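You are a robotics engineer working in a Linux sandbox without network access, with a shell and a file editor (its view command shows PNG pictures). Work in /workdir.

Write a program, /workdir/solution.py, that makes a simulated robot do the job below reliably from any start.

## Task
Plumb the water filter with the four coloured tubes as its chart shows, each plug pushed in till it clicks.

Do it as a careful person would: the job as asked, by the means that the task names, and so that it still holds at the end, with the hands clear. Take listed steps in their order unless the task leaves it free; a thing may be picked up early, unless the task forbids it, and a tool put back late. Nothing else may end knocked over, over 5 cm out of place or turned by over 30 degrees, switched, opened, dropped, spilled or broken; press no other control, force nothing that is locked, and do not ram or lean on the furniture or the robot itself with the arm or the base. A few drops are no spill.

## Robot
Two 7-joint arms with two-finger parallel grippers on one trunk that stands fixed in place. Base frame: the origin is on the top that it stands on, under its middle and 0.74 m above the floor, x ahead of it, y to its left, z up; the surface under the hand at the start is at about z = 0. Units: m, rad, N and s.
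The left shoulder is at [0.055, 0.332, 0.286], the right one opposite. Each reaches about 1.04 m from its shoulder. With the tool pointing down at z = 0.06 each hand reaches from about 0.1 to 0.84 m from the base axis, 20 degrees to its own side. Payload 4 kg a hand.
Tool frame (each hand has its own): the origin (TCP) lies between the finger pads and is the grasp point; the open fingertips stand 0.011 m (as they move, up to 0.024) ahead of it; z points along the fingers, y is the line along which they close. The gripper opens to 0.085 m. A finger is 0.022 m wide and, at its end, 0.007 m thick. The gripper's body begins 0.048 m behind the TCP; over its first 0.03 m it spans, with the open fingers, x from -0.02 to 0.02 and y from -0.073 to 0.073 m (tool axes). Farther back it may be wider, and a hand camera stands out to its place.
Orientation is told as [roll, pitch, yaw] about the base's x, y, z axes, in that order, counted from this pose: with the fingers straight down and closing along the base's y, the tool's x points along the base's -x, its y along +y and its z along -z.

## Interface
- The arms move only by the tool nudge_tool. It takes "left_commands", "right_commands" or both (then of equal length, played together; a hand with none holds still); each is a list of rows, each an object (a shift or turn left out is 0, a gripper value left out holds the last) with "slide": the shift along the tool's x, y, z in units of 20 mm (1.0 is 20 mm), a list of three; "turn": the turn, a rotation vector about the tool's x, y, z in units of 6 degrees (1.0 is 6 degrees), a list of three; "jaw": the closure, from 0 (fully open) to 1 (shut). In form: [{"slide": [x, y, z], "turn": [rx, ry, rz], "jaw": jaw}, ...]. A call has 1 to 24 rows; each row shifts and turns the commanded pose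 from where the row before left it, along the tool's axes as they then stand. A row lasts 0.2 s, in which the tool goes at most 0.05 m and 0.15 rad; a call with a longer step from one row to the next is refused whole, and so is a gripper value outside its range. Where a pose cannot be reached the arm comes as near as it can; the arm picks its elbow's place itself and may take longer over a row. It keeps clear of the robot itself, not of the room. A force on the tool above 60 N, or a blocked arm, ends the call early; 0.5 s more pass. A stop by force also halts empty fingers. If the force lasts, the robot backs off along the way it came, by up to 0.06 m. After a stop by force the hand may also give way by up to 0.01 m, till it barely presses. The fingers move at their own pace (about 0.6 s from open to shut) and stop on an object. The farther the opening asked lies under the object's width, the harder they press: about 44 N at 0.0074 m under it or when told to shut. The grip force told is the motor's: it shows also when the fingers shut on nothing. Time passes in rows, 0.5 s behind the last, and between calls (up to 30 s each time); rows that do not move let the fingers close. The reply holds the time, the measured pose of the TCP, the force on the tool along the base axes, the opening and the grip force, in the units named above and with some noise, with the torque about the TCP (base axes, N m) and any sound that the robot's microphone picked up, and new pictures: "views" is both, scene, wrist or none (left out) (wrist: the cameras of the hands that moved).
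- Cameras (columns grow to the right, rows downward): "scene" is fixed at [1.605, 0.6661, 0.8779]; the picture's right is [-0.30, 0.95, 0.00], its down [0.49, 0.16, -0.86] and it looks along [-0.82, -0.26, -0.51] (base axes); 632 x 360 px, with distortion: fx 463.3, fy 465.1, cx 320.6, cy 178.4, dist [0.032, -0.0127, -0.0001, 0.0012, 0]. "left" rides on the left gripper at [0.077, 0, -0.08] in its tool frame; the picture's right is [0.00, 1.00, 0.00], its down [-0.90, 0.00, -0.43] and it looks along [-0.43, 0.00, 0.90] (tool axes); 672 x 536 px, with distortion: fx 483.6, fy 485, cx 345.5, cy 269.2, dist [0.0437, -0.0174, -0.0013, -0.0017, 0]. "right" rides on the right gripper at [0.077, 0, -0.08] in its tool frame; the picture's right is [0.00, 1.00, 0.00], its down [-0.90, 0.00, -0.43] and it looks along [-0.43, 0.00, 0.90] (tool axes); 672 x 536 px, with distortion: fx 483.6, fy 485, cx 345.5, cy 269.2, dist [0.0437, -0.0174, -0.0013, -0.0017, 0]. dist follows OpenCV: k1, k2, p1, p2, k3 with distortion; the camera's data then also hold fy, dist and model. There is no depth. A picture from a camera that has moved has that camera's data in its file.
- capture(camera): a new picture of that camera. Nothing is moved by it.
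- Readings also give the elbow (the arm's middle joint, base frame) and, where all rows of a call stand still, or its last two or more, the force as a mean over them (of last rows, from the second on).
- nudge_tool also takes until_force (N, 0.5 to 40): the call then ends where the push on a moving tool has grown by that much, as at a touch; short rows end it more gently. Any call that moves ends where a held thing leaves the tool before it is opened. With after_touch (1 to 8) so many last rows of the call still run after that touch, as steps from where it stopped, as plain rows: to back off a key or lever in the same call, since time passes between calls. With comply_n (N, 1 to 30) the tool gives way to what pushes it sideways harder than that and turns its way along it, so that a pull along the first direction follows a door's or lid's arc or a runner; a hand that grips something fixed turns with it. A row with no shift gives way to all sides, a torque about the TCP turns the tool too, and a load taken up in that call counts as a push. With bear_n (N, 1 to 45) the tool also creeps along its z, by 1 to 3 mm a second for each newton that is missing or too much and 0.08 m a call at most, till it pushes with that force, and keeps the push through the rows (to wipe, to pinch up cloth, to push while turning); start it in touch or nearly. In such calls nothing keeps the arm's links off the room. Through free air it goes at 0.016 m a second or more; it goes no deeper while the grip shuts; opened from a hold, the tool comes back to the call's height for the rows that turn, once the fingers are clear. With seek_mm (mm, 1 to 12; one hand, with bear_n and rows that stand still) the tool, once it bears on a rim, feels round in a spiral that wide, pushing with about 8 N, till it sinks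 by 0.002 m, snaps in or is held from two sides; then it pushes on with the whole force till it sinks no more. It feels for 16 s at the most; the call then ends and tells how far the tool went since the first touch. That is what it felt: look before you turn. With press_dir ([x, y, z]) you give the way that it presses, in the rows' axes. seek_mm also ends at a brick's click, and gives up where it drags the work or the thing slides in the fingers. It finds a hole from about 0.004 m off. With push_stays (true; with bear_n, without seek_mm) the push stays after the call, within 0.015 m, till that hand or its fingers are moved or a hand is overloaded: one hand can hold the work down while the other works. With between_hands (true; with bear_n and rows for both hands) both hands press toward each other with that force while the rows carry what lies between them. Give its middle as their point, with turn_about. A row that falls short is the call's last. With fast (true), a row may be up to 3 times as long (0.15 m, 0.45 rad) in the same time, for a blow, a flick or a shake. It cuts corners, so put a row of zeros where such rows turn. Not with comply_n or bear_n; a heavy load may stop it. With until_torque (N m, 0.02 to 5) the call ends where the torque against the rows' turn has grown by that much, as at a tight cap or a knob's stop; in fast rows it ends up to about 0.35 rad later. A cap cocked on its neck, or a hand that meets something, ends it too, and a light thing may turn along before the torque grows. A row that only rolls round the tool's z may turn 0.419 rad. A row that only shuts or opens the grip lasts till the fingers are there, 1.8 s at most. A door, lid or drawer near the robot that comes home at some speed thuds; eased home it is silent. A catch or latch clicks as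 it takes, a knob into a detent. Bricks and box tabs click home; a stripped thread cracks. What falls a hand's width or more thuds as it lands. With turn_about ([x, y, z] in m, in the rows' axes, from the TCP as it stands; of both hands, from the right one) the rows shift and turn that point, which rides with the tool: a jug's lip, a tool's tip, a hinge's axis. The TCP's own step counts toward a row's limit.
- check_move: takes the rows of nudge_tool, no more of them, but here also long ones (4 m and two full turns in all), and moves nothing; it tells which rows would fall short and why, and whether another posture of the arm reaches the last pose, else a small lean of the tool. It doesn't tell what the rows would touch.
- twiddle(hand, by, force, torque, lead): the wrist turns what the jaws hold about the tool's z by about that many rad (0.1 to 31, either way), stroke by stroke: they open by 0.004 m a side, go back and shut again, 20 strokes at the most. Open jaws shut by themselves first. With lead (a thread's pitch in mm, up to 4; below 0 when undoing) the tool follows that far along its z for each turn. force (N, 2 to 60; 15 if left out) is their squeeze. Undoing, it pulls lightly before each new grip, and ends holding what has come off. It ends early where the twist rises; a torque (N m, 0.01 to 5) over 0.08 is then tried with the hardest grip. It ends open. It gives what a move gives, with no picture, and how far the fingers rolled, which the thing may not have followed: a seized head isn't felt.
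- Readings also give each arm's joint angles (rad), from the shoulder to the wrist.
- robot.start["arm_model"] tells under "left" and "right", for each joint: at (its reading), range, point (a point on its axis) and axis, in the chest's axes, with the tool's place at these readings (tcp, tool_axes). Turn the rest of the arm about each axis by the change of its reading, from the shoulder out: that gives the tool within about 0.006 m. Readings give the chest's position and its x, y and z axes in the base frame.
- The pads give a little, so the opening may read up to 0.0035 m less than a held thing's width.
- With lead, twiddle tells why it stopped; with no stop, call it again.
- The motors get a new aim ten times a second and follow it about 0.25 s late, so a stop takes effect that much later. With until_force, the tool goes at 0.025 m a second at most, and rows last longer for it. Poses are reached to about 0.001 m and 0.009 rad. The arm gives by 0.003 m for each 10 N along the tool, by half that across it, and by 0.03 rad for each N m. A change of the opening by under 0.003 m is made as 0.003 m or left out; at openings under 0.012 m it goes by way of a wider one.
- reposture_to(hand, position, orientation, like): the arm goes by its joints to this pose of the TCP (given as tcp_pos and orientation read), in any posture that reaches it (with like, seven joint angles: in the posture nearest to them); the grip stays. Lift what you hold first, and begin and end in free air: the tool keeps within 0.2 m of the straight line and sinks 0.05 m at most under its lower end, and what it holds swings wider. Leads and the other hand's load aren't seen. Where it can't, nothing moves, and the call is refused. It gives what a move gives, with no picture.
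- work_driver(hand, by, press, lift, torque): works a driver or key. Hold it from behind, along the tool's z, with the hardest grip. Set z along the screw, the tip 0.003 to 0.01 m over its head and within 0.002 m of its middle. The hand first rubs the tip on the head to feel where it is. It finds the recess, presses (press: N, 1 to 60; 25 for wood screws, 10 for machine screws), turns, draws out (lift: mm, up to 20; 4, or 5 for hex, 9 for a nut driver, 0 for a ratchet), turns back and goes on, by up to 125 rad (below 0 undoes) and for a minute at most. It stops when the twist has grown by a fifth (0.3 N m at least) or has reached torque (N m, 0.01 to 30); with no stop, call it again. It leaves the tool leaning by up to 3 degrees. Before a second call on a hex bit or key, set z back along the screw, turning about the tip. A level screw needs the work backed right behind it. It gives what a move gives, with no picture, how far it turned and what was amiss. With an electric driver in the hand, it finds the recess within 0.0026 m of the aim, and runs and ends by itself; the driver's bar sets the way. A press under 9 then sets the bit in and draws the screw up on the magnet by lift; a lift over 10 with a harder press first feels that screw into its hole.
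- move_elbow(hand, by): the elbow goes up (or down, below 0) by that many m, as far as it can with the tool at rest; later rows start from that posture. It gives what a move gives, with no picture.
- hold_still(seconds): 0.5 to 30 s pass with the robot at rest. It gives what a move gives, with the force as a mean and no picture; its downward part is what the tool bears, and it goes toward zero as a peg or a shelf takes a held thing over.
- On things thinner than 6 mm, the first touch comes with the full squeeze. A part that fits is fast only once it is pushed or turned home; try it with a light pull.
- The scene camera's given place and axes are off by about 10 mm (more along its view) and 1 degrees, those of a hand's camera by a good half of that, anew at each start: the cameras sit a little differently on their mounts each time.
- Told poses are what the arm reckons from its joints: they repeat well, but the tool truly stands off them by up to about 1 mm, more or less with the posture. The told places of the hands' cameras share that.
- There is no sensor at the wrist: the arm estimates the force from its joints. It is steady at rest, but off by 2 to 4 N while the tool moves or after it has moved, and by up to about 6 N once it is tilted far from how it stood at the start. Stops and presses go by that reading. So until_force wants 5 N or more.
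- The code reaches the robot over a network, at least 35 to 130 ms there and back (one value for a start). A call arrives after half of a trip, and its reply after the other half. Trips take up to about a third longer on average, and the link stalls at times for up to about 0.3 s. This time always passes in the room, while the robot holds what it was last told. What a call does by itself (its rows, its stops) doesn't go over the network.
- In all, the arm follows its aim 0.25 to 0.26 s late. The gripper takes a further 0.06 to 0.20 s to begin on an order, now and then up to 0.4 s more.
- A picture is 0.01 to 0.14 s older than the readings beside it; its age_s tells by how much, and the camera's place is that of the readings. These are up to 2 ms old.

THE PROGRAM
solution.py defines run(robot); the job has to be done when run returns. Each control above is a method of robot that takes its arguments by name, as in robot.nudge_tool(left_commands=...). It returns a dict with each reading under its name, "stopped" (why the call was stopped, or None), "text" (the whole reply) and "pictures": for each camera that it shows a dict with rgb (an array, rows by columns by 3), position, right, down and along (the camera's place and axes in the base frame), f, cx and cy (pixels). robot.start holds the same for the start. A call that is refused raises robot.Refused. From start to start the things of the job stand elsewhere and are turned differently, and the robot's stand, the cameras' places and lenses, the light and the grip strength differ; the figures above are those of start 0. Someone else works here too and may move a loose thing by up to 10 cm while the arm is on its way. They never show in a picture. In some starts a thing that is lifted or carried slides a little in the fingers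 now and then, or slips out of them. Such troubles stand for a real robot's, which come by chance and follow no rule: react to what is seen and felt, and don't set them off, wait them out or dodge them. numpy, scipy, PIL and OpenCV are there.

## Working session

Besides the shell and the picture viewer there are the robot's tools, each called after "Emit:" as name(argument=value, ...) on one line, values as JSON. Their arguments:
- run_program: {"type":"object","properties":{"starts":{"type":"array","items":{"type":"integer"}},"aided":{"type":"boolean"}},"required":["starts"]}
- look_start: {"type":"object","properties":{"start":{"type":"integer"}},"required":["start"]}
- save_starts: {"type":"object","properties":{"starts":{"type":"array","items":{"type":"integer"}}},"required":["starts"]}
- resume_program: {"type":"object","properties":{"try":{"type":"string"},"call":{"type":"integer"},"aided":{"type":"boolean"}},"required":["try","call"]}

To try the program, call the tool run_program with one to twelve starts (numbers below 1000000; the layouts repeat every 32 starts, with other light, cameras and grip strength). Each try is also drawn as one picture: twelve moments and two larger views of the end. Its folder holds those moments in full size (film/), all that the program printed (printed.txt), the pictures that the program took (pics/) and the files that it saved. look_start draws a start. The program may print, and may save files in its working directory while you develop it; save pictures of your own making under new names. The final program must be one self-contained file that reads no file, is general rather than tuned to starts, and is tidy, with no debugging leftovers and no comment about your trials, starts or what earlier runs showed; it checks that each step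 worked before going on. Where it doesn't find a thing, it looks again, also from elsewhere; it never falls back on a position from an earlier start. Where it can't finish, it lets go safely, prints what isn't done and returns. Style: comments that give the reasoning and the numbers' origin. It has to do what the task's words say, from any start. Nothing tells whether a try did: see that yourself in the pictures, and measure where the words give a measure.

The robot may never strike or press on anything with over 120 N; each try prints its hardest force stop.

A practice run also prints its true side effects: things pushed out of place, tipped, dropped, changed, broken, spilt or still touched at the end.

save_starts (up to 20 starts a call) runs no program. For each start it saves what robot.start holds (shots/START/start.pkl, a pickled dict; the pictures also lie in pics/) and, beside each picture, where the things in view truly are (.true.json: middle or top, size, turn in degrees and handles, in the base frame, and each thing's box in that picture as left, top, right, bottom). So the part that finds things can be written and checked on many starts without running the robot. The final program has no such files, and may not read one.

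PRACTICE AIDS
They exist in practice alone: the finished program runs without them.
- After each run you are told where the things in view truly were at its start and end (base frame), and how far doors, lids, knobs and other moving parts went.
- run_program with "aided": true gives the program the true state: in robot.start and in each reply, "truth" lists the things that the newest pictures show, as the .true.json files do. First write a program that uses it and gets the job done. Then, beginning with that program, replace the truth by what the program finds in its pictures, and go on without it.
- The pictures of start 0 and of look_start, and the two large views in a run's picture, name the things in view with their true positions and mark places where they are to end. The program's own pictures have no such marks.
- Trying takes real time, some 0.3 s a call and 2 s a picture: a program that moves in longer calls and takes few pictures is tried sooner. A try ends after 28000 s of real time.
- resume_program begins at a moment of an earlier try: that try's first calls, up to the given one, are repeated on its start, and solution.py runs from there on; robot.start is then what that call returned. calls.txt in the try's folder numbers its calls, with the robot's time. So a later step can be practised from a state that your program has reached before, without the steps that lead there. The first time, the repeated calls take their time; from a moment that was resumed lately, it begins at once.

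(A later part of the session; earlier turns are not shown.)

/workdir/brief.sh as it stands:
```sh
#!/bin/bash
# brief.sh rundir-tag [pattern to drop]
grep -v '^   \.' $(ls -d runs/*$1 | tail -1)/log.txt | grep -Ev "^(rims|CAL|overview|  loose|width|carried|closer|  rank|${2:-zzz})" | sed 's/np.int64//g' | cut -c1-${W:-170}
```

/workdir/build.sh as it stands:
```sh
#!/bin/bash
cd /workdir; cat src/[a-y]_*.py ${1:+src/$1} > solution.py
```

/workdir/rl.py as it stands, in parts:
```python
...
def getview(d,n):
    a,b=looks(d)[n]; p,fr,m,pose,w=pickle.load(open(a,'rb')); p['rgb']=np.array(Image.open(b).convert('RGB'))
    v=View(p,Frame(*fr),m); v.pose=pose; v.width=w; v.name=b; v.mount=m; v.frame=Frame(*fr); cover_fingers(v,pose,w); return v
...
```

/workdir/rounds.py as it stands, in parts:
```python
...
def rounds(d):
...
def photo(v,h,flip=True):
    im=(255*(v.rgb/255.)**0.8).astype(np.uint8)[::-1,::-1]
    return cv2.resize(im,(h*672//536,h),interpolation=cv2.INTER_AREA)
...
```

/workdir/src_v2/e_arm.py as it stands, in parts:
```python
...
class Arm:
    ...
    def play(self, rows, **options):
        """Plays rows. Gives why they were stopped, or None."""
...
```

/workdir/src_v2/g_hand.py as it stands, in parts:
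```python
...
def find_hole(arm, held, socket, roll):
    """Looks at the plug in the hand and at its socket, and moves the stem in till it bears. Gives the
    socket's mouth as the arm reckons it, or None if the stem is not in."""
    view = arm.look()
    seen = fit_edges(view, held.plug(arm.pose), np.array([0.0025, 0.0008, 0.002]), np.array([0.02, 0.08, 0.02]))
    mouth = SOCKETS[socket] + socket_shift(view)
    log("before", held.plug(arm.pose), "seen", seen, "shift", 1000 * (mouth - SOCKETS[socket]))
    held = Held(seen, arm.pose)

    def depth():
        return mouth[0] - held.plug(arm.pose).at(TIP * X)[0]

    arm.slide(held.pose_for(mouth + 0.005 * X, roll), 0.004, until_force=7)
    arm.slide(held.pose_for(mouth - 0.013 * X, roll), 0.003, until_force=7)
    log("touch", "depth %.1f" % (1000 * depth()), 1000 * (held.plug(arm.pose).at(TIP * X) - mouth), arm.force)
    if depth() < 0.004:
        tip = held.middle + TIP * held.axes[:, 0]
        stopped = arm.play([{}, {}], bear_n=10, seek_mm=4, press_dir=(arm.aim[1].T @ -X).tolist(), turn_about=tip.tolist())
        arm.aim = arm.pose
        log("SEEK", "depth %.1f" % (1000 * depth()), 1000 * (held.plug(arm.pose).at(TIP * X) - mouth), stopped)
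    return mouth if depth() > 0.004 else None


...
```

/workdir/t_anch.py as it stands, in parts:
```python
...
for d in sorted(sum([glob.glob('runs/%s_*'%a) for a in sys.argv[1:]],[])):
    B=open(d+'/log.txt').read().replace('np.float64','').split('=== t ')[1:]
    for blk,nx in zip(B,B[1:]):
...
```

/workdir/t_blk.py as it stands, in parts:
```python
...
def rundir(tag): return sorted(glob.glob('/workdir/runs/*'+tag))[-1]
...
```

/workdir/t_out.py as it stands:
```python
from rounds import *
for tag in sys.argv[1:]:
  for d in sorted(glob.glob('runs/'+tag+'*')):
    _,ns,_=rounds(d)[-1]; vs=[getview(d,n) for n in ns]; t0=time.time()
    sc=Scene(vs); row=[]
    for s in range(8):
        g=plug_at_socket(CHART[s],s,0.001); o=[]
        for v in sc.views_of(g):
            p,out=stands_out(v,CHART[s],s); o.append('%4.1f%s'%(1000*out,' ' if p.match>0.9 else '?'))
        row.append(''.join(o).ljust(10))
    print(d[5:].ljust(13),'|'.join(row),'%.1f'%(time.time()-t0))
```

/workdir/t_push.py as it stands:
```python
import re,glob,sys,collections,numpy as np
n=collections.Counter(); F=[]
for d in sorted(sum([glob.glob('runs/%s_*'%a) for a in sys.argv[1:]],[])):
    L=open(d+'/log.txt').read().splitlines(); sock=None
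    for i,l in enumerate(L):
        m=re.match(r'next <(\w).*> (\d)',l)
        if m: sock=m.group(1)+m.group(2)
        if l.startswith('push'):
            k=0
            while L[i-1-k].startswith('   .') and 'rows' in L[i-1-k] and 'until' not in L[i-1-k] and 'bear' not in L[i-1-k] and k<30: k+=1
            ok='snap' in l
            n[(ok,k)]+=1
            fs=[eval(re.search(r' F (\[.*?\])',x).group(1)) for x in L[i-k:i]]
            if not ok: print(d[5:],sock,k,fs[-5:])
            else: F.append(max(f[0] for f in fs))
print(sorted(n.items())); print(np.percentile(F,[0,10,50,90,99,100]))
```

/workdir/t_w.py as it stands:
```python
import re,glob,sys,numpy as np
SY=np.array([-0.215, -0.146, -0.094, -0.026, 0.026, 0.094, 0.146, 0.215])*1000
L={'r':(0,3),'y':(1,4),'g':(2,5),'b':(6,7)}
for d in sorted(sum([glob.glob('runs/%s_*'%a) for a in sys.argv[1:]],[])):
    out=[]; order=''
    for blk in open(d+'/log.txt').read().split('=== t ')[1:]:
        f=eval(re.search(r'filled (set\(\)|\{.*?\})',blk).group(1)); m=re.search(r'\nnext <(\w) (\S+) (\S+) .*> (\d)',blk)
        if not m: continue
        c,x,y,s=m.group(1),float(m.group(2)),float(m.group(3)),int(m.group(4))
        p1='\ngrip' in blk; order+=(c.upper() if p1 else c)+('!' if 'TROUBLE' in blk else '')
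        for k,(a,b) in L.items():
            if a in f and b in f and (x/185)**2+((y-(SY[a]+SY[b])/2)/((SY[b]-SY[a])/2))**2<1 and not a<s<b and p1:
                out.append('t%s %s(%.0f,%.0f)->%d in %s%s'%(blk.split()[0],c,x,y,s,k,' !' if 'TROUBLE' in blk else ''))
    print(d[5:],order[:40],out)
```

```bash
cd /workdir && ./build.sh z_try.py; cut -c1-200 $(ls -d runs/*126 | tail -1)/log.txt
```

```text
   . 1 t470 rows8until_force p [149.7, 130.3, 230.8] off [-0.3, 0.3, 0.8] [0.0, -0.3, 0.0] F [1.3, 1.2, 0.2] w 0.0244 q [0.36, 0.97, 1.35, 1.24, 1.98, -1.3, -1.48] room 0.055 
   . 2 t471 rows1 p [149.5, 130.3, 230.4] off [-0.3, 0.2, -0.0] [0.0, -0.2, 0.0] F [1.5, 1.3, 0.2] w 0.0848 q [0.36, 0.97, 1.35, 1.24, 1.98, -1.3, -1.48] room 0.055 
   . 3 LOOK
   . 4 t475 repost p [142.0, 107.8, 235.6] off [-7.8, -22.3, 5.2] [24.2, -18.8, -9.1] F [-0.4, -1.3, 0.6] w 0.0848 q [0.41, 0.69, 1.06, 1.93, 1.24, -0.78, -0.36] room -0.003 
   . 5 t480 repost p [133.9, 86.3, 238.8] off [-8.2, -22.2, 3.7] [23.2, -8.4, 15.1] F [-0.5, 0.4, 0.9] w 0.0848 q [0.7, 0.93, 1.09, 2.26, 0.07, -0.94, 0.28] room 0.028 
   . 6 t482 repost p [126.3, 64.4, 242.9] off [-7.8, -22.0, 4.1] [-3.2, -2.0, 14.2] F [0.9, 0.6, 1.0] w 0.0848 q [0.99, 1.08, 1.34, 2.2, 0.07, -0.5, -0.09] room 0.066 
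   . 7 t485 repost p [118.0, 42.1, 246.3] off [-8.0, -22.2, 3.8] [-26.4, 9.3, 1.1] F [0.5, 0.5, 0.6] w 0.0848 q [0.65, 0.47, 0.75, 1.92, 0.64, 0.27, -0.1] room 0.076 
   . 8 t489 repost p [110.1, 20.4, 250.5] off [-8.0, -21.7, 4.2] [-30.4, 3.0, -18.5] F [0.6, 0.6, -0.9] w 0.0848 q [-0.18, 0.44, -0.01, 1.52, -0.07, 0.89, 1.02] room 0.048 
   . 9 LOOK
   . 10 t490 repost p [109.6, 20.4, 250.0] off [-0.4, 0.4, 0.0] [-0.2, -0.2, -0.0] F [1.3, -0.3, -0.3] w 0.0848 q [0.03, 0.44, 0.3, 1.53, -0.26, 0.91, 1.17] room 0.055 
   . 11 t493 rows5 p [229.0, -50.0, 239.8] off [-1.0, 0.0, -0.2] [0.2, -0.0, -0.1] F [0.4, -0.4, 0.0] w 0.0848 q [0.35, 0.65, 0.36, 1.19, -0.08, 1.22, 0.73] room 0.035 
   . 12 LOOK
   . 13 t495 rows3 p [170.4, -90.0, 249.1] off [0.4, -0.0, -0.9] [-0.1, 0.0, 0.1] F [-0.5, 0.9, 0.5] w 0.0848 q [0.15, 0.44, 0.24, 1.51, -0.3, 1.08, 0.97] room 0.065 
   . 14 LOOK
   . 15 t498 rows5 p [120.5, -209.1, 250.8] off [0.5, 0.9, 0.8] [-0.1, 0.0, 0.2] F [1.6, 0.4, -1.1] w 0.0848 q [0.29, 0.18, 0.2, 1.87, -0.21, 0.94, 0.8] room 0.055 
   . 16 LOOK
```

```bash
cd /workdir && python - <<'E'
s=open('src/g_hand.py').read()
s=s.replace('''        stopped = arm.play([{}, {}], bear_n''','''        arm.play([{}, {}], bear_n''').replace(''' - mouth), stopped)''',''' - mouth))''')
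open('src/g_hand.py','w').write(s)
E
./build.sh z_try.py
```

```text
(no output)
```

Emit:
run_program(starts=[171,147,158,152,215,185,129,145,143,133,138,150])

```text
start 171: the program ran to its end; ended at 596 s after 380 calls; force stops 0; side effects: none; picture: runs/034_start171/film.png
truly, at the start (base frame, m): red tube middle [0.672, 0.386, 0.006]; red tube plug middle [0.579, 0.461, 0.008], turned 32.0 degrees; red tube plug middle [0.647, 0.503, 0.008], turned 32.0 degrees; yellow tube middle [0.508, 0.208, 0.004]; yellow tube plug middle [0.404, 0.266, 0.008], turned 41.0 degrees; yellow tube plug middle [0.464, 0.319, 0.008], turned 41.0 degrees; green tube middle [0.762, 0.473, 0.004]; green tube plug middle [0.666, 0.546, 0.008], turned 33.0 degrees; green tube plug middle [0.733, 0.59, 0.008], turned 33.0 degrees; blue tube middle [0.694, 0.313, 0.004]; blue tube plug middle [0.586, 0.366, 0.008], turned 44.0 degrees; blue tube plug middle [0.644, 0.422, 0.008], turned 44.0 degrees
truly, at the end (base frame, m): red tube middle [0.515, 0.307, 0.022]; red tube plug middle [0.375, 0.315, 0.04], turned 46.0 degrees; red tube plug middle [0.508, 0.448, 0.04], turned 44.0 degrees; yellow tube middle [0.559, 0.349, 0.024]; yellow tube plug middle [0.423, 0.363, 0.04], turned 45.0 degrees; yellow tube plug middle [0.545, 0.485, 0.04], turned 45.0 degrees; green tube middle [0.6, 0.392, 0.026]; green tube plug middle [0.46, 0.4, 0.04], turned 45.0 degrees; green tube plug middle [0.593, 0.533, 0.04], turned 45.0 degrees; blue tube middle [0.733, 0.516, 0.023]; blue tube plug middle [0.63, 0.569, 0.04], turned 44.0 degrees; blue tube plug middle [0.678, 0.618, 0.04], turned 44.0 degrees
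All eight plugs are home.

start 147: the program ran to its end; ended at 622 s after 372 calls; force stops 0; side effects: none; picture: runs/034_start147/film.png
truly, at the start (base frame, m): red tube middle [0.716, 0.377, 0.004]; red tube plug middle [0.606, 0.423, 0.008], turned 47.0 degrees; red tube plug middle [0.66, 0.483, 0.008], turned 48.0 degrees; yellow tube middle [0.498, 0.183, 0.004]; yellow tube plug middle [0.387, 0.228, 0.008], turned 48.0 degrees; yellow tube plug middle [0.44, 0.288, 0.008], turned 48.0 degrees; green tube middle [0.732, 0.396, 0.006]; green tube plug middle [0.63, 0.464, 0.008], turned 37.0 degrees; green tube plug middle [0.698, 0.508, 0.008], turned 38.0 degrees; blue tube middle [0.628, 0.299, 0.004]; blue tube plug middle [0.515, 0.339, 0.008], turned 51.0 degrees; blue tube plug middle [0.566, 0.401, 0.008], turned 51.0 degrees
truly, at the end (base frame, m): red tube middle [0.515, 0.308, 0.022]; red tube plug middle [0.374, 0.314, 0.04], turned 45.0 degrees; red tube plug middle [0.508, 0.448, 0.04], turned 45.0 degrees; yellow tube middle [0.559, 0.349, 0.025]; yellow tube plug middle [0.423, 0.363, 0.04], turned 46.0 degrees; yellow tube plug middle [0.545, 0.485, 0.04], turned 44.0 degrees; green tube middle [0.6, 0.391, 0.027]; green tube plug middle [0.46, 0.4, 0.04], turned 45.0 degrees; green tube plug middle [0.593, 0.533, 0.04], turned 45.0 degrees; blue tube middle [0.733, 0.516, 0.023]; blue tube plug middle [0.629, 0.569, 0.04], turned 44.0 degrees; blue tube plug middle [0.678, 0.618, 0.04], turned 45.0 degrees
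All eight plugs are home.

start 158: the program ran to its end; ended at 960 s after 583 calls; force stops 0; side effects: none; picture: runs/034_start158/film.png
truly, at the start (base frame, m): red tube middle [0.724, 0.439, 0.004]; red tube plug middle [0.606, 0.423, 0.008], turned 78.0 degrees; red tube plug middle [0.623, 0.502, 0.008], turned 78.0 degrees; yellow tube middle [0.505, 0.133, 0.004]; yellow tube plug middle [0.428, 0.225, 0.008], turned 20.0 degrees; yellow tube plug middle [0.503, 0.252, 0.008], turned 20.0 degrees; green tube middle [0.825, 0.572, 0.004]; green tube plug middle [0.707, 0.554, 0.008], turned 80.0 degrees; green tube plug middle [0.721, 0.632, 0.008], turned 80.0 degrees; blue tube middle [0.588, 0.331, 0.004]; blue tube plug middle [0.469, 0.346, 0.008], turned 63.0 degrees; blue tube plug middle [0.505, 0.417, 0.008], turned 63.0 degrees
truly, at the end (base frame, m): red tube middle [0.515, 0.308, 0.022]; red tube plug middle [0.375, 0.314, 0.04], turned 45.0 degrees; red tube plug middle [0.508, 0.448, 0.04], turned 44.0 degrees; yellow tube middle [0.559, 0.349, 0.024]; yellow tube plug middle [0.423, 0.363, 0.04], turned 46.0 degrees; yellow tube plug middle [0.545, 0.485, 0.04], turned 44.0 degrees; green tube middle [0.601, 0.392, 0.026]; green tube plug middle [0.46, 0.4, 0.04], turned 46.0 degrees; green tube plug middle [0.593, 0.533, 0.04], turned 45.0 degrees; blue tube middle [0.732, 0.515, 0.023]; blue tube plug middle [0.63, 0.57, 0.04], turned 45.0 degrees; blue tube plug middle [0.678, 0.618, 0.04], turned 45.0 degrees
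All eight plugs are home.

start 152: the program ran to its end; ended at 1008 s after 588 calls; force stops 0; side effects: none; picture: runs/034_start152/film.png
truly, at the start (base frame, m): red tube middle [0.669, 0.272, 0.006]; red tube plug middle [0.581, 0.347, 0.008], turned 30.0 degrees; red tube plug middle [0.631, 0.384, 0.008], turned 37.0 degrees; yellow tube middle [0.461, 0.154, 0.004]; yellow tube plug middle [0.384, 0.246, 0.008], turned 20.0 degrees; yellow tube plug middle [0.459, 0.274, 0.008], turned 20.0 degrees; green tube middle [0.829, 0.543, 0.004]; green tube plug middle [0.709, 0.548, 0.008], turned 68.0 degrees; green tube plug middle [0.739, 0.622, 0.008], turned 68.0 degrees; blue tube middle [0.601, 0.323, 0.004]; blue tube plug middle [0.484, 0.335, 0.008], turned 62.0 degrees; blue tube plug middle [0.517, 0.409, 0.008], turned 64.0 degrees
truly, at the end (base frame, m): red tube middle [0.513, 0.329, 0.031]; red tube plug middle [0.508, 0.448, 0.04], turned 45.0 degrees; red tube plug middle [0.375, 0.315, 0.04], turned 47.0 degrees; yellow tube middle [0.559, 0.349, 0.022]; yellow tube plug middle [0.423, 0.363, 0.04], turned 46.0 degrees; yellow tube plug middle [0.545, 0.484, 0.04], turned 44.0 degrees; green tube middle [0.569, 0.392, 0.028]; green tube plug middle [0.46, 0.399, 0.04], turned 43.0 degrees; green tube plug middle [0.593, 0.533, 0.04], turned 44.0 degrees; blue tube middle [0.732, 0.512, 0.024]; blue tube plug middle [0.63, 0.569, 0.04], turned 45.0 degrees; blue tube plug middle [0.678, 0.618, 0.04], turned 44.0 degrees
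All eight plugs are home.

start 215: the program ran to its end; ended at 642 s after 396 calls; force stops 0; side effects: none; picture: runs/034_start215/film.png
truly, at the start (base frame, m): red tube middle [0.721, 0.38, 0.006]; red tube plug middle [0.609, 0.416, 0.008], turned 52.0 degrees; red tube plug middle [0.649, 0.473, 0.008], turned 57.0 degrees; yellow tube middle [0.472, 0.194, 0.004]; yellow tube plug middle [0.392, 0.283, 0.008], turned 22.0 degrees; yellow tube plug middle [0.466, 0.314, 0.008], turned 22.0 degrees; green tube middle [0.766, 0.436, 0.006]; green tube plug middle [0.718, 0.55, 0.008], turned 7.0 degrees; green tube plug middle [0.802, 0.547, 0.008], turned 3.0 degrees; blue tube middle [0.677, 0.343, 0.006]; blue tube plug middle [0.57, 0.401, 0.008], turned 44.0 degrees; blue tube plug middle [0.631, 0.452, 0.008], turned 43.0 degrees
truly, at the end (base frame, m): red tube middle [0.514, 0.307, 0.022]; red tube plug middle [0.375, 0.314, 0.04], turned 45.0 degrees; red tube plug middle [0.508, 0.448, 0.04], turned 44.0 degrees; yellow tube middle [0.559, 0.348, 0.026]; yellow tube plug middle [0.423, 0.363, 0.04], turned 46.0 degrees; yellow tube plug middle [0.545, 0.484, 0.04], turned 44.0 degrees; green tube middle [0.601, 0.393, 0.024]; green tube plug middle [0.46, 0.4, 0.04], turned 45.0 degrees; green tube plug middle [0.593, 0.533, 0.04], turned 45.0 degrees; blue tube middle [0.733, 0.516, 0.023]; blue tube plug middle [0.63, 0.569, 0.04], turned 44.0 degrees; blue tube plug middle [0.678, 0.618, 0.04], turned 45.0 degrees; chrome dome cover middle [0.861, 0.705, 0.016], turned 45.0 degrees; new cartridge middle [0.939, 0.655, 0.039], turned 45.0 degrees; worn cartridge middle [0.826, 0.782, 0.039], turned 45.0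 degrees; brass ring nut middle [1.037, 0.663, 0.008], turned 45.0 degrees
All eight plugs are home.

start 185: the program ran to its end; ended at 741 s after 459 calls; force stops 0; side effects: none; picture: runs/034_start185/film.png
truly, at the start (base frame, m): red tube middle [0.436, -0.609, 0.006]; red tube plug middle [0.503, -0.529, 0.01], turned 153.0 degrees; red tube plug middle [0.535, -0.561, 0.008], turned 104.0 degrees; yellow tube middle [0.272, -0.442, 0.004]; yellow tube plug middle [0.318, -0.333, 0.008], turned -42.0 degrees; yellow tube plug middle [0.377, -0.385, 0.008], turned -43.0 degrees; green tube middle [0.544, -0.689, 0.004]; green tube plug middle [0.641, -0.618, 0.008], turned -73.0 degrees; green tube plug middle [0.664, -0.695, 0.008], turned -73.0 degrees; blue tube middle [0.366, -0.497, 0.004]; blue tube plug middle [0.446, -0.404, 0.008], turned -58.0 degrees; blue tube plug middle [0.48, -0.476, 0.008], turned -59.0 degrees
truly, at the end (base frame, m): red tube middle [0.386, -0.438, 0.043]; red tube plug middle [0.384, -0.305, 0.04], turned 136.0 degrees; red tube plug middle [0.518, -0.437, 0.04], turned 134.0 degrees; yellow tube middle [0.419, -0.487, 0.022]; yellow tube plug middle [0.433, -0.353, 0.04], turned -45.0 degrees; yellow tube plug middle [0.555, -0.474, 0.04], turned -45.0 degrees; green tube middle [0.461, -0.529, 0.03]; green tube plug middle [0.471, -0.389, 0.04], turned -45.0 degrees; green tube plug middle [0.603, -0.522, 0.04], turned -45.0 degrees; blue tube middle [0.587, -0.664, 0.023]; blue tube plug middle [0.639, -0.56, 0.04], turned -45.0 degrees; blue tube plug middle [0.689, -0.608, 0.04], turned -45.0 degrees
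All eight plugs are home.

start 129: the program ran to its end; ended at 675 s after 406 calls; force stops 0; side effects: none; picture: runs/034_start129/film.png
truly, at the start (base frame, m): red tube middle [0.652, 0.287, 0.004]; red tube plug middle [0.556, 0.364, 0.008], turned 34.0 degrees; red tube plug middle [0.631, 0.405, 0.008], turned 29.0 degrees; yellow tube middle [0.501, 0.205, 0.004]; yellow tube plug middle [0.39, 0.249, 0.008], turned 49.0 degrees; yellow tube plug middle [0.443, 0.309, 0.008], turned 49.0 degrees; green tube middle [0.756, 0.376, 0.004]; green tube plug middle [0.656, 0.443, 0.008], turned 36.0 degrees; green tube plug middle [0.721, 0.491, 0.008], turned 36.0 degrees; blue tube middle [0.626, 0.309, 0.009]; blue tube plug middle [0.506, 0.306, 0.008], turned 69.0 degrees; blue tube plug middle [0.538, 0.397, 0.008], turned 64.0 degrees
truly, at the end (base frame, m): red tube middle [0.515, 0.307, 0.025]; red tube plug middle [0.375, 0.314, 0.04], turned 46.0 degrees; red tube plug middle [0.508, 0.448, 0.04], turned 45.0 degrees; yellow tube middle [0.558, 0.349, 0.022]; yellow tube plug middle [0.423, 0.363, 0.04], turned 45.0 degrees; yellow tube plug middle [0.545, 0.485, 0.04], turned 44.0 degrees; green tube middle [0.6, 0.391, 0.028]; green tube plug middle [0.46, 0.4, 0.04], turned 45.0 degrees; green tube plug middle [0.593, 0.533, 0.04], turned 45.0 degrees; blue tube middle [0.734, 0.517, 0.025]; blue tube plug middle [0.63, 0.57, 0.04], turned 44.0 degrees; blue tube plug middle [0.678, 0.618, 0.04], turned 45.0 degrees
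All eight plugs are home.

start 145: the program ran to its end; ended at 787 s after 500 calls; force stops 0; side effects: none; picture: runs/034_start145/film.png
truly, at the start (base frame, m): red tube middle [0.705, 0.375, 0.007]; red tube plug middle [0.704, 0.492, 0.008], turned -16.0 degrees; red tube plug middle [0.726, 0.477, 0.008], turned 11.0 degrees; yellow tube middle [0.58, 0.154, 0.004]; yellow tube plug middle [0.478, 0.215, 0.008], turned 40.0 degrees; yellow tube plug middle [0.539, 0.266, 0.008], turned 40.0 degrees; green tube middle [0.782, 0.452, 0.004]; green tube plug middle [0.715, 0.552, 0.008], turned 17.0 degrees; green tube plug middle [0.792, 0.57, 0.008], turned 13.0 degrees; blue tube middle [0.665, 0.378, 0.004]; blue tube plug middle [0.552, 0.413, 0.008], turned 52.0 degrees; blue tube plug middle [0.598, 0.48, 0.008], turned 52.0 degrees
truly, at the end (base frame, m): red tube middle [0.525, 0.327, 0.032]; red tube plug middle [0.508, 0.448, 0.04], turned -135.0 degrees; red tube plug middle [0.375, 0.314, 0.04], turned -134.0 degrees; yellow tube middle [0.545, 0.341, 0.028]; yellow tube plug middle [0.423, 0.363, 0.04], turned 45.0 degrees; yellow tube plug middle [0.545, 0.484, 0.04], turned 45.0 degrees; green tube middle [0.579, 0.382, 0.025]; green tube plug middle [0.46, 0.4, 0.04], turned 45.0 degrees; green tube plug middle [0.594, 0.531, 0.04], turned 44.0 degrees; blue tube middle [0.733, 0.516, 0.023]; blue tube plug middle [0.63, 0.569, 0.04], turned 45.0 degrees; blue tube plug middle [0.678, 0.618, 0.04], turned 45.0 degrees
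All eight plugs are home.

start 143: the program ran to its end; ended at 572 s after 350 calls; force stops 0; side effects: none; picture: runs/034_start143/film.png
truly, at the start (base frame, m): red tube middle [0.74, 0.403, 0.004]; red tube plug middle [0.621, 0.418, 0.008], turned 63.0 degrees; red tube plug middle [0.657, 0.49, 0.008], turned 63.0 degrees; yellow tube middle [0.623, 0.195, 0.005]; yellow tube plug middle [0.512, 0.244, 0.008], turned 47.0 degrees; yellow tube plug middle [0.57, 0.3, 0.008], turned 47.0 degrees; green tube middle [0.815, 0.366, 0.005]; green tube plug middle [0.698, 0.397, 0.008], turned 54.0 degrees; green tube plug middle [0.758, 0.477, 0.008], turned 45.0 degrees; blue tube middle [0.572, 0.262, 0.004]; blue tube plug middle [0.478, 0.337, 0.008], turned 32.0 degrees; blue tube plug middle [0.547, 0.379, 0.008], turned 32.0 degrees
truly, at the end (base frame, m): red tube middle [0.515, 0.308, 0.022]; red tube plug middle [0.375, 0.314, 0.04], turned 46.0 degrees; red tube plug middle [0.508, 0.448, 0.04], turned 45.0 degrees; yellow tube middle [0.56, 0.349, 0.028]; yellow tube plug middle [0.423, 0.363, 0.04], turned 45.0 degrees; yellow tube plug middle [0.545, 0.485, 0.04], turned 45.0 degrees; green tube middle [0.6, 0.391, 0.025]; green tube plug middle [0.46, 0.4, 0.04], turned 46.0 degrees; green tube plug middle [0.593, 0.533, 0.04], turned 44.0 degrees; blue tube middle [0.733, 0.516, 0.023]; blue tube plug middle [0.63, 0.569, 0.04], turned 45.0 degrees; blue tube plug middle [0.678, 0.618, 0.04], turned 45.0 degrees
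All eight plugs are home.

start 133: the program ran to its end; ended at 497 s after 297 calls; force stops 0; side effects: none; picture: runs/034_start133/film.png
truly, at the start (base frame, m): red tube middle [0.725, 0.348, 0.004]; red tube plug middle [0.618, 0.401, 0.008], turned 44.0 degrees; red tube plug middle [0.675, 0.457, 0.008], turned 45.0 degrees; yellow tube middle [0.563, 0.141, 0.004]; yellow tube plug middle [0.46, 0.201, 0.008], turned 40.0 degrees; yellow tube plug middle [0.521, 0.252, 0.008], turned 40.0 degrees; green tube middle [0.837, 0.378, 0.004]; green tube plug middle [0.717, 0.388, 0.008], turned 66.0 degrees; green tube plug middle [0.752, 0.465, 0.008], turned 64.0 degrees; blue tube middle [0.574, 0.274, 0.004]; blue tube plug middle [0.493, 0.365, 0.008], turned 19.0 degrees; blue tube plug middle [0.569, 0.392, 0.008], turned 19.0 degrees
truly, at the end (base frame, m): red tube middle [0.516, 0.307, 0.025]; red tube plug middle [0.375, 0.314, 0.04], turned 46.0 degrees; red tube plug middle [0.508, 0.448, 0.04], turned 45.0 degrees; yellow tube middle [0.559, 0.349, 0.022]; yellow tube plug middle [0.423, 0.363, 0.04], turned 45.0 degrees; yellow tube plug middle [0.545, 0.485, 0.04], turned 45.0 degrees; green tube middle [0.6, 0.391, 0.028]; green tube plug middle [0.46, 0.4, 0.04], turned 45.0 degrees; green tube plug middle [0.593, 0.533, 0.04], turned 45.0 degrees; blue tube middle [0.737, 0.52, 0.023]; blue tube plug middle [0.63, 0.569, 0.04], turned 44.0 degrees; blue tube plug middle [0.678, 0.618, 0.04], turned 45.0 degrees
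All eight plugs are home.

start 138: the program ran to its end; ended at 715 s after 437 calls; force stops 0; side effects: none; picture: runs/034_start138/film.png
truly, at the start (base frame, m): red tube middle [0.362, -0.597, 0.004]; red tube plug middle [0.41, -0.487, 0.008], turned -43.0 degrees; red tube plug middle [0.469, -0.542, 0.008], turned -43.0 degrees; yellow tube middle [0.202, -0.475, 0.004]; yellow tube plug middle [0.286, -0.39, 0.008], turned -65.0 degrees; yellow tube plug middle [0.321, -0.463, 0.008], turned -65.0 degrees; green tube middle [0.562, -0.684, 0.004]; green tube plug middle [0.587, -0.567, 0.008], turned -31.0 degrees; green tube plug middle [0.655, -0.609, 0.008], turned -31.0 degrees; blue tube middle [0.414, -0.542, 0.008]; blue tube plug middle [0.461, -0.434, 0.008], turned -46.0 degrees; blue tube plug middle [0.517, -0.491, 0.008], turned -45.0 degrees
truly, at the end (base frame, m): red tube middle [0.388, -0.43, 0.027]; red tube plug middle [0.518, -0.437, 0.04], turned -46.0 degrees; red tube plug middle [0.385, -0.304, 0.04], turned -44.0 degrees; yellow tube middle [0.42, -0.489, 0.024]; yellow tube plug middle [0.433, -0.353, 0.04], turned -45.0 degrees; yellow tube plug middle [0.555, -0.474, 0.04], turned -45.0 degrees; green tube middle [0.461, -0.529, 0.03]; green tube plug middle [0.47, -0.389, 0.04], turned -45.0 degrees; green tube plug middle [0.603, -0.522, 0.04], turned -45.0 degrees; blue tube middle [0.59, -0.663, 0.029]; blue tube plug middle [0.64, -0.56, 0.04], turned -45.0 degrees; blue tube plug middle [0.689, -0.608, 0.04], turned -45.0 degrees
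All eight plugs are home.

start 150: the program ran to its end; ended at 610 s after 371 calls; force stops 0; side effects: none; picture: runs/034_start150/film.png
truly, at the start (base frame, m): red tube middle [0.44, -0.665, 0.006]; red tube plug middle [0.473, -0.547, 0.008], turned -35.0 degrees; red tube plug middle [0.551, -0.61, 0.008], turned -45.0 degrees; yellow tube middle [0.275, -0.418, 0.004]; yellow tube plug middle [0.331, -0.312, 0.008], turned -47.0 degrees; yellow tube plug middle [0.385, -0.371, 0.008], turned -47.0 degrees; green tube middle [0.504, -0.641, 0.004]; green tube plug middle [0.608, -0.581, 0.008], turned -80.0 degrees; green tube plug middle [0.623, -0.659, 0.008], turned -79.0 degrees; blue tube middle [0.342, -0.563, 0.004]; blue tube plug middle [0.397, -0.457, 0.008], turned -47.0 degrees; blue tube plug middle [0.452, -0.515, 0.008], turned -47.0 degrees
truly, at the end (base frame, m): red tube middle [0.378, -0.445, 0.026]; red tube plug middle [0.385, -0.304, 0.04], turned -44.0 degrees; red tube plug middle [0.518, -0.437, 0.04], turned -45.0 degrees; yellow tube middle [0.42, -0.488, 0.022]; yellow tube plug middle [0.434, -0.353, 0.04], turned -45.0 degrees; yellow tube plug middle [0.555, -0.474, 0.04], turned -45.0 degrees; green tube middle [0.462, -0.53, 0.027]; green tube plug middle [0.471, -0.389, 0.04], turned -44.0 degrees; green tube plug middle [0.604, -0.522, 0.04], turned -45.0 degrees; blue tube middle [0.587, -0.663, 0.023]; blue tube plug middle [0.64, -0.559, 0.04], turned -45.0 degrees; blue tube plug middle [0.689, -0.608, 0.04], turned -45.0 degrees
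All eight plugs are home.
```

```bash
cd /workdir && python t_w.py 034; python t_out.py 034; python t_push.py 034; grep -c 'thud' runs/034_*/log.txt; grep -h TROUBLE runs/034_*/log.txt | cut -c1-90 | sort | uniq -c; ./brief.sh 034_start145 'before|down short|touch|$' | sed 's/np.float64//g; s/filled {.*//' | tail -62
```

```text
034_start129 B!B!bBBYYrRRGgG ['t479.4 r(45,-120)->0 in y']
034_start133 BBYYRRGG []
034_start138 BBYYrRrRgGG []
034_start143 BBRRGgGyYY ['t473.2 y(128,-8)->1 in g']
034_start145 BBgYYrGgGrRrr!r!r!r!R ['t553.5 r(53,-41)->0 in y', 't553.5 r(53,-41)->0 in g']
034_start147 Bb!bBYYRrRGG []
034_start150 BbBYYRRGG []
034_start152 BBYYr!r!rr!r!rgGgGRrR ['t766.4 r(92,-29)->0 in y', 't766.4 r(92,-29)->0 in g']
034_start158 BbBYYRRg!g!g!gggGg!g!g!g!g!gG []
034_start171 RRbBbBYYgGG ['t351.8 y(72,-149)->4 in r']
034_start185 BbBYYgrRrrRGG ['t579.8 r(46,-71)->0 in y']
034_start215 BbBYYRrRGggG []
034_start129   1.0      | 1.5  1.1 | 0.6  0.2 | 0.8  1.1 | 1.2  0.7 | 0.3  0.7 | 0.5  0.7 | 0.5       3.2
034_start133   1.2      | 1.5  1.3 | 0.5  0.1 | 1.1  1.0 | 1.4  0.4 | 0.4  0.6 | 0.4  0.5 | 0.3       3.1
034_start138   0.6      | 1.6  1.2 | 0.3 -0.4 | 0.8  1.0 | 1.0  0.9 | 0.3  0.7 | 0.7  0.9 | 0.5       3.1
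034_start143   0.9      | 1.1  0.8 | 0.5 -0.0 | 0.8  0.7 | 1.0  0.2 | 0.4  0.5 | 0.4  0.4 | 0.2       3.1
034_start145   1.2      | 1.5  0.7 | 0.5  0.2 | 0.5  0.6 | 1.1  0.6 | 1.1  1.5 | 0.2  0.6 | 0.1       3.1
034_start147   0.9      | 1.2  0.9 | 0.4 -0.3 | 0.7  0.8 | 1.0  0.6 | 0.3  0.5 | 0.4  0.6 | 0.3       3.0
034_start150   1.2      | 1.6  1.5 | 0.7  0.8 | 1.3  1.2 | 1.5  1.2 | 0.7  0.3 | 0.4  0.6 | 0.3       3.2
034_start152   1.1      | 2.0  1.8 | 0.8  0.4 | 0.9  1.1 | 1.7  1.2 | 0.5  1.0 | 0.9  1.2 | 0.6       3.3
034_start158   1.2      | 1.7  0.8 | 0.6  0.1 | 0.7  0.9 | 1.1  1.0 | 0.2  0.6 | 0.3  0.6 | 0.3       3.2
034_start171   1.1      | 1.4  1.5 | 0.6  0.6 | 0.9  1.1 | 1.3  1.4 | 0.8  0.6 | 0.5  0.8 | 0.4       3.2
034_start185   1.3      | 1.9  1.5 | 0.3 -0.0 | 0.8  1.0 | 1.2  0.9 | 0.3  0.6 | 1.0  1.2 | 0.4       3.0
034_start215   1.0      | 1.3  1.1 | 0.6 -0.3 | 0.9  1.1 | 1.3  1.4 | 0.3  0.6 | 0.4  0.6 | 0.4       2.8
034_start152 r3 11 [[21.0, 5.4, 2.8], [23.3, 6.0, 5.8], [21.6, 2.4, 7.9], [22.8, 8.3, -0.6], [26.8, 10.0, -7.3]]
[((False, 11), 1), ((True, 3), 10), ((True, 4), 14), ((True, 5), 28), ((True, 6), 27), ((True, 7), 13), ((True, 8), 3), ((True, 9), 1)]
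[10.5 13.1 18.4 22.8 25.2 25.2]
runs/034_start129/log.txt:0
runs/034_start133/log.txt:0
runs/034_start138/log.txt:0
runs/034_start143/log.txt:0
runs/034_start145/log.txt:0
runs/034_start147/log.txt:0
runs/034_start150/log.txt:0
runs/034_start152/log.txt:0
runs/034_start158/log.txt:0
runs/034_start171/log.txt:0
runs/034_start185/log.txt:0
runs/034_start215/log.txt:0
      7 TROUBLE no room for the fingers on the tube
      2 TROUBLE stopped in row 3 (left hand): the force on the tool changed by as much as was aske
      6 TROUBLE the fingers landed on something
      1 TROUBLE the fingers missed
      3 TROUBLE the plug has moved
      4 TROUBLE the table could not be looked at
push ['heard: snap'] ahead 16.0 [14.14, -0.44, 0.2]
=== t 326.9 
next <r 104.0 61.5 20.0 yaw 48.3 pitch -7.7 m0.80> 0
FREE gap -2.0
handle <r 151.1 110.0 7.8 yaw 46.0 pitch 4.8 m0.00> 0.006 (0, 0, False) sink 5.9 gap 3.1
free place [-49.54, 8.95, 0.0] [-0.0, 0.0, -45.0] cost 0.162 False to [48.15, 107.13, 18.43]
=== t 369.3 
next <g 31.6 56.2 11.4 yaw 0.4 pitch -1.9 m0.99> 2
grip (20, 0, False) sink 3.4 gap 0.8 
push ['heard: snap'] ahead 16.0 [15.34, -0.65, 1.6]
=== t 421.5 
next <g 96.8 155.6 6.4 yaw -55.6 pitch 1.1 m0.99> 5
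FREE gap -10.8
handle <g 150.1 79.1 3.5 yaw -55.9 pitch 3.2 m0.00> 0.006 (0, 0, False) sink 1.9 gap 4.0
free place [10.52, 0.79, 0.0] [-0.0, 0.0, 45.0] cost 0.179 True to [83.07, 115.33, 7.98]
=== t 458.2 
next <g 98.7 118.9 6.4 yaw -50.3 pitch -0.6 m1.00> 5
grip (20, 7, False) sink 1.0 gap 2.7 
push ['heard: snap'] ahead 25.9 [16.19, 0.48, 2.2]
=== t 507.5 
next <r 81.0 12.5 10.0 yaw 54.7 pitch -1.6 m0.97> 0
FREE gap -9.8
handle <r 101.7 43.3 3.0 yaw 53.9 pitch 1.0 m0.00> 0.006 (0, 0, False) sink 1.8 gap 3.7
free place [-20.0, -60.0, 0.0] [0.0, 0.0, 0.0] cost 0.114 False to [63.73, -32.93, 8.0]
=== t 553.5 
next <r 52.9 -40.8 8.8 yaw 46.4 pitch 1.4 m0.99> 0
grip (20, 0, False) sink 3.5 gap 3.3 woven
push ['heard: snap'] ahead 20.2 [16.4, -0.02, 7.2]
=== t 608.8 
next <r 49.2 85.4 9.6 yaw -45.9 pitch -5.5 m0.91> 3
FREE gap -10.8
handle <r 118.6 17.0 24.0 yaw -44.1 pitch -1.6 m0.00> 0.006 (0, 0, False) sink 6.0 gap 2.2
free place [19.86, 9.65, 0.0] [0.0, 0.0, 45.0] cost 0.128 True to [50.57, 50.7, 11.91]
=== t 648.7 
next <r 73.0 94.1 9.6 yaw -35.0 pitch -4.3 m0.00> 3
handle <r 146.6 28.8 5.8 yaw -43.4 pitch -1.6 m0.00> 0.006 (18, 0, False) sink 1.7 gap -2.3
free place [100.0, -20.0, 0.0] [0.0, 0.0, 0.0] cost 0.138 True to [151.49, 68.38, 9.59]
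TROUBLE stopped in row 3 (left hand): the force on the tool changed by as much as was asked; the commanded pose now lies on the row's line, as far along as the tool got
=== t 680.6 
next <r 73.9 92.9 12.5 yaw -35.6 pitch -8.5 m0.00> 3
TROUBLE no room for the fingers on the tube
=== t 691.2 
next <r 74.8 93.2 15.5 yaw -39.9 pitch -12.8 m0.00> 3
TROUBLE no room for the fingers on the tube
=== t 702.2 
next <r 73.3 93.7 14.4 yaw -33.5 pitch -10.6 m0.00> 3
handle <r 145.2 29.3 12.1 yaw -44.2 pitch 6.6 m0.00> 0.006 (0, 0, False) sink 6.0 gap 1.9
free place [79.57, -30.34, 0.0] [-0.0, -0.0, -15.0] cost 0.153 True to [151.22, 73.82, 14.42]
TROUBLE stopped in row 3 (left hand): the force on the tool changed by as much as was asked; the commanded pose now lies on the row's line, as far along as the tool got
=== t 736.1 
next <r 90.4 101.4 7.7 yaw -56.8 pitch 1.2 m0.97> 3
grip (20, -14, False) sink -1.8 gap 0.9 
push ['heard: snap'] ahead 20.0 [14.49, -0.93, 1.5]
seated <r 11.7 -214.7 39.9 yaw 0.7 pitch 0.1 m0.99> [0.01, -0.48, -0.14]
seated <y 12.0 -145.9 39.9 yaw -0.1 pitch 0.0 m1.00> [0.01, -0.48, -0.14]
seated <g 10.6 -94.7 39.7 yaw -0.1 pitch 0.0 m0.99> [-0.38, -0.73, -0.34]
seated <r 11.2 -26.3 39.8 yaw -0.1 pitch 0.1 m0.99> [0.26, -0.49, -0.16]
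seated <y 11.9 25.6 39.8 yaw 0.2 pitch -0.0 m1.00> [0.26, -0.49, -0.16]
seated <g 12.1 93.7 39.7 yaw -0.7 pitch 0.1 m0.99> [0.51, 0.04, -0.31]
seated <b 11.3 146.0 39.7 yaw -0.1 pitch 0.2 m0.99> [0.51, 0.04, -0.31]
seated <b 11.2 215.0 39.7 yaw 0.4 pitch -0.0 m0.99> [0.51, 0.04, -0.31]
=== t 787.0 
```

```bash
cd /workdir && cat > ends.py <<'E'
from rounds import *
import glob
ims=[]
for tag in sys.argv[1:]:
    d=rundir(tag); _,ns,_=rounds(d)[-1]; vs=[getview(d,n) for n in ns]
    v=min(vs,key=lambda v:-v.position[0]); im=photo(v,420).copy(); cv2.putText(im,tag[-3:],(10,400),0,1,(0,0,0),2); ims.append(im)
while len(ims)%3: ims.append(ims[0]*0)
Image.fromarray(np.vstack([np.hstack(ims[i:i+3]) for i in range(0,len(ims),3)])).save('v/a.png')
E
python ends.py 034_start145 034_start152 034_start185 034_start138 034_start171 034_start158
```

```text
(no output)
```

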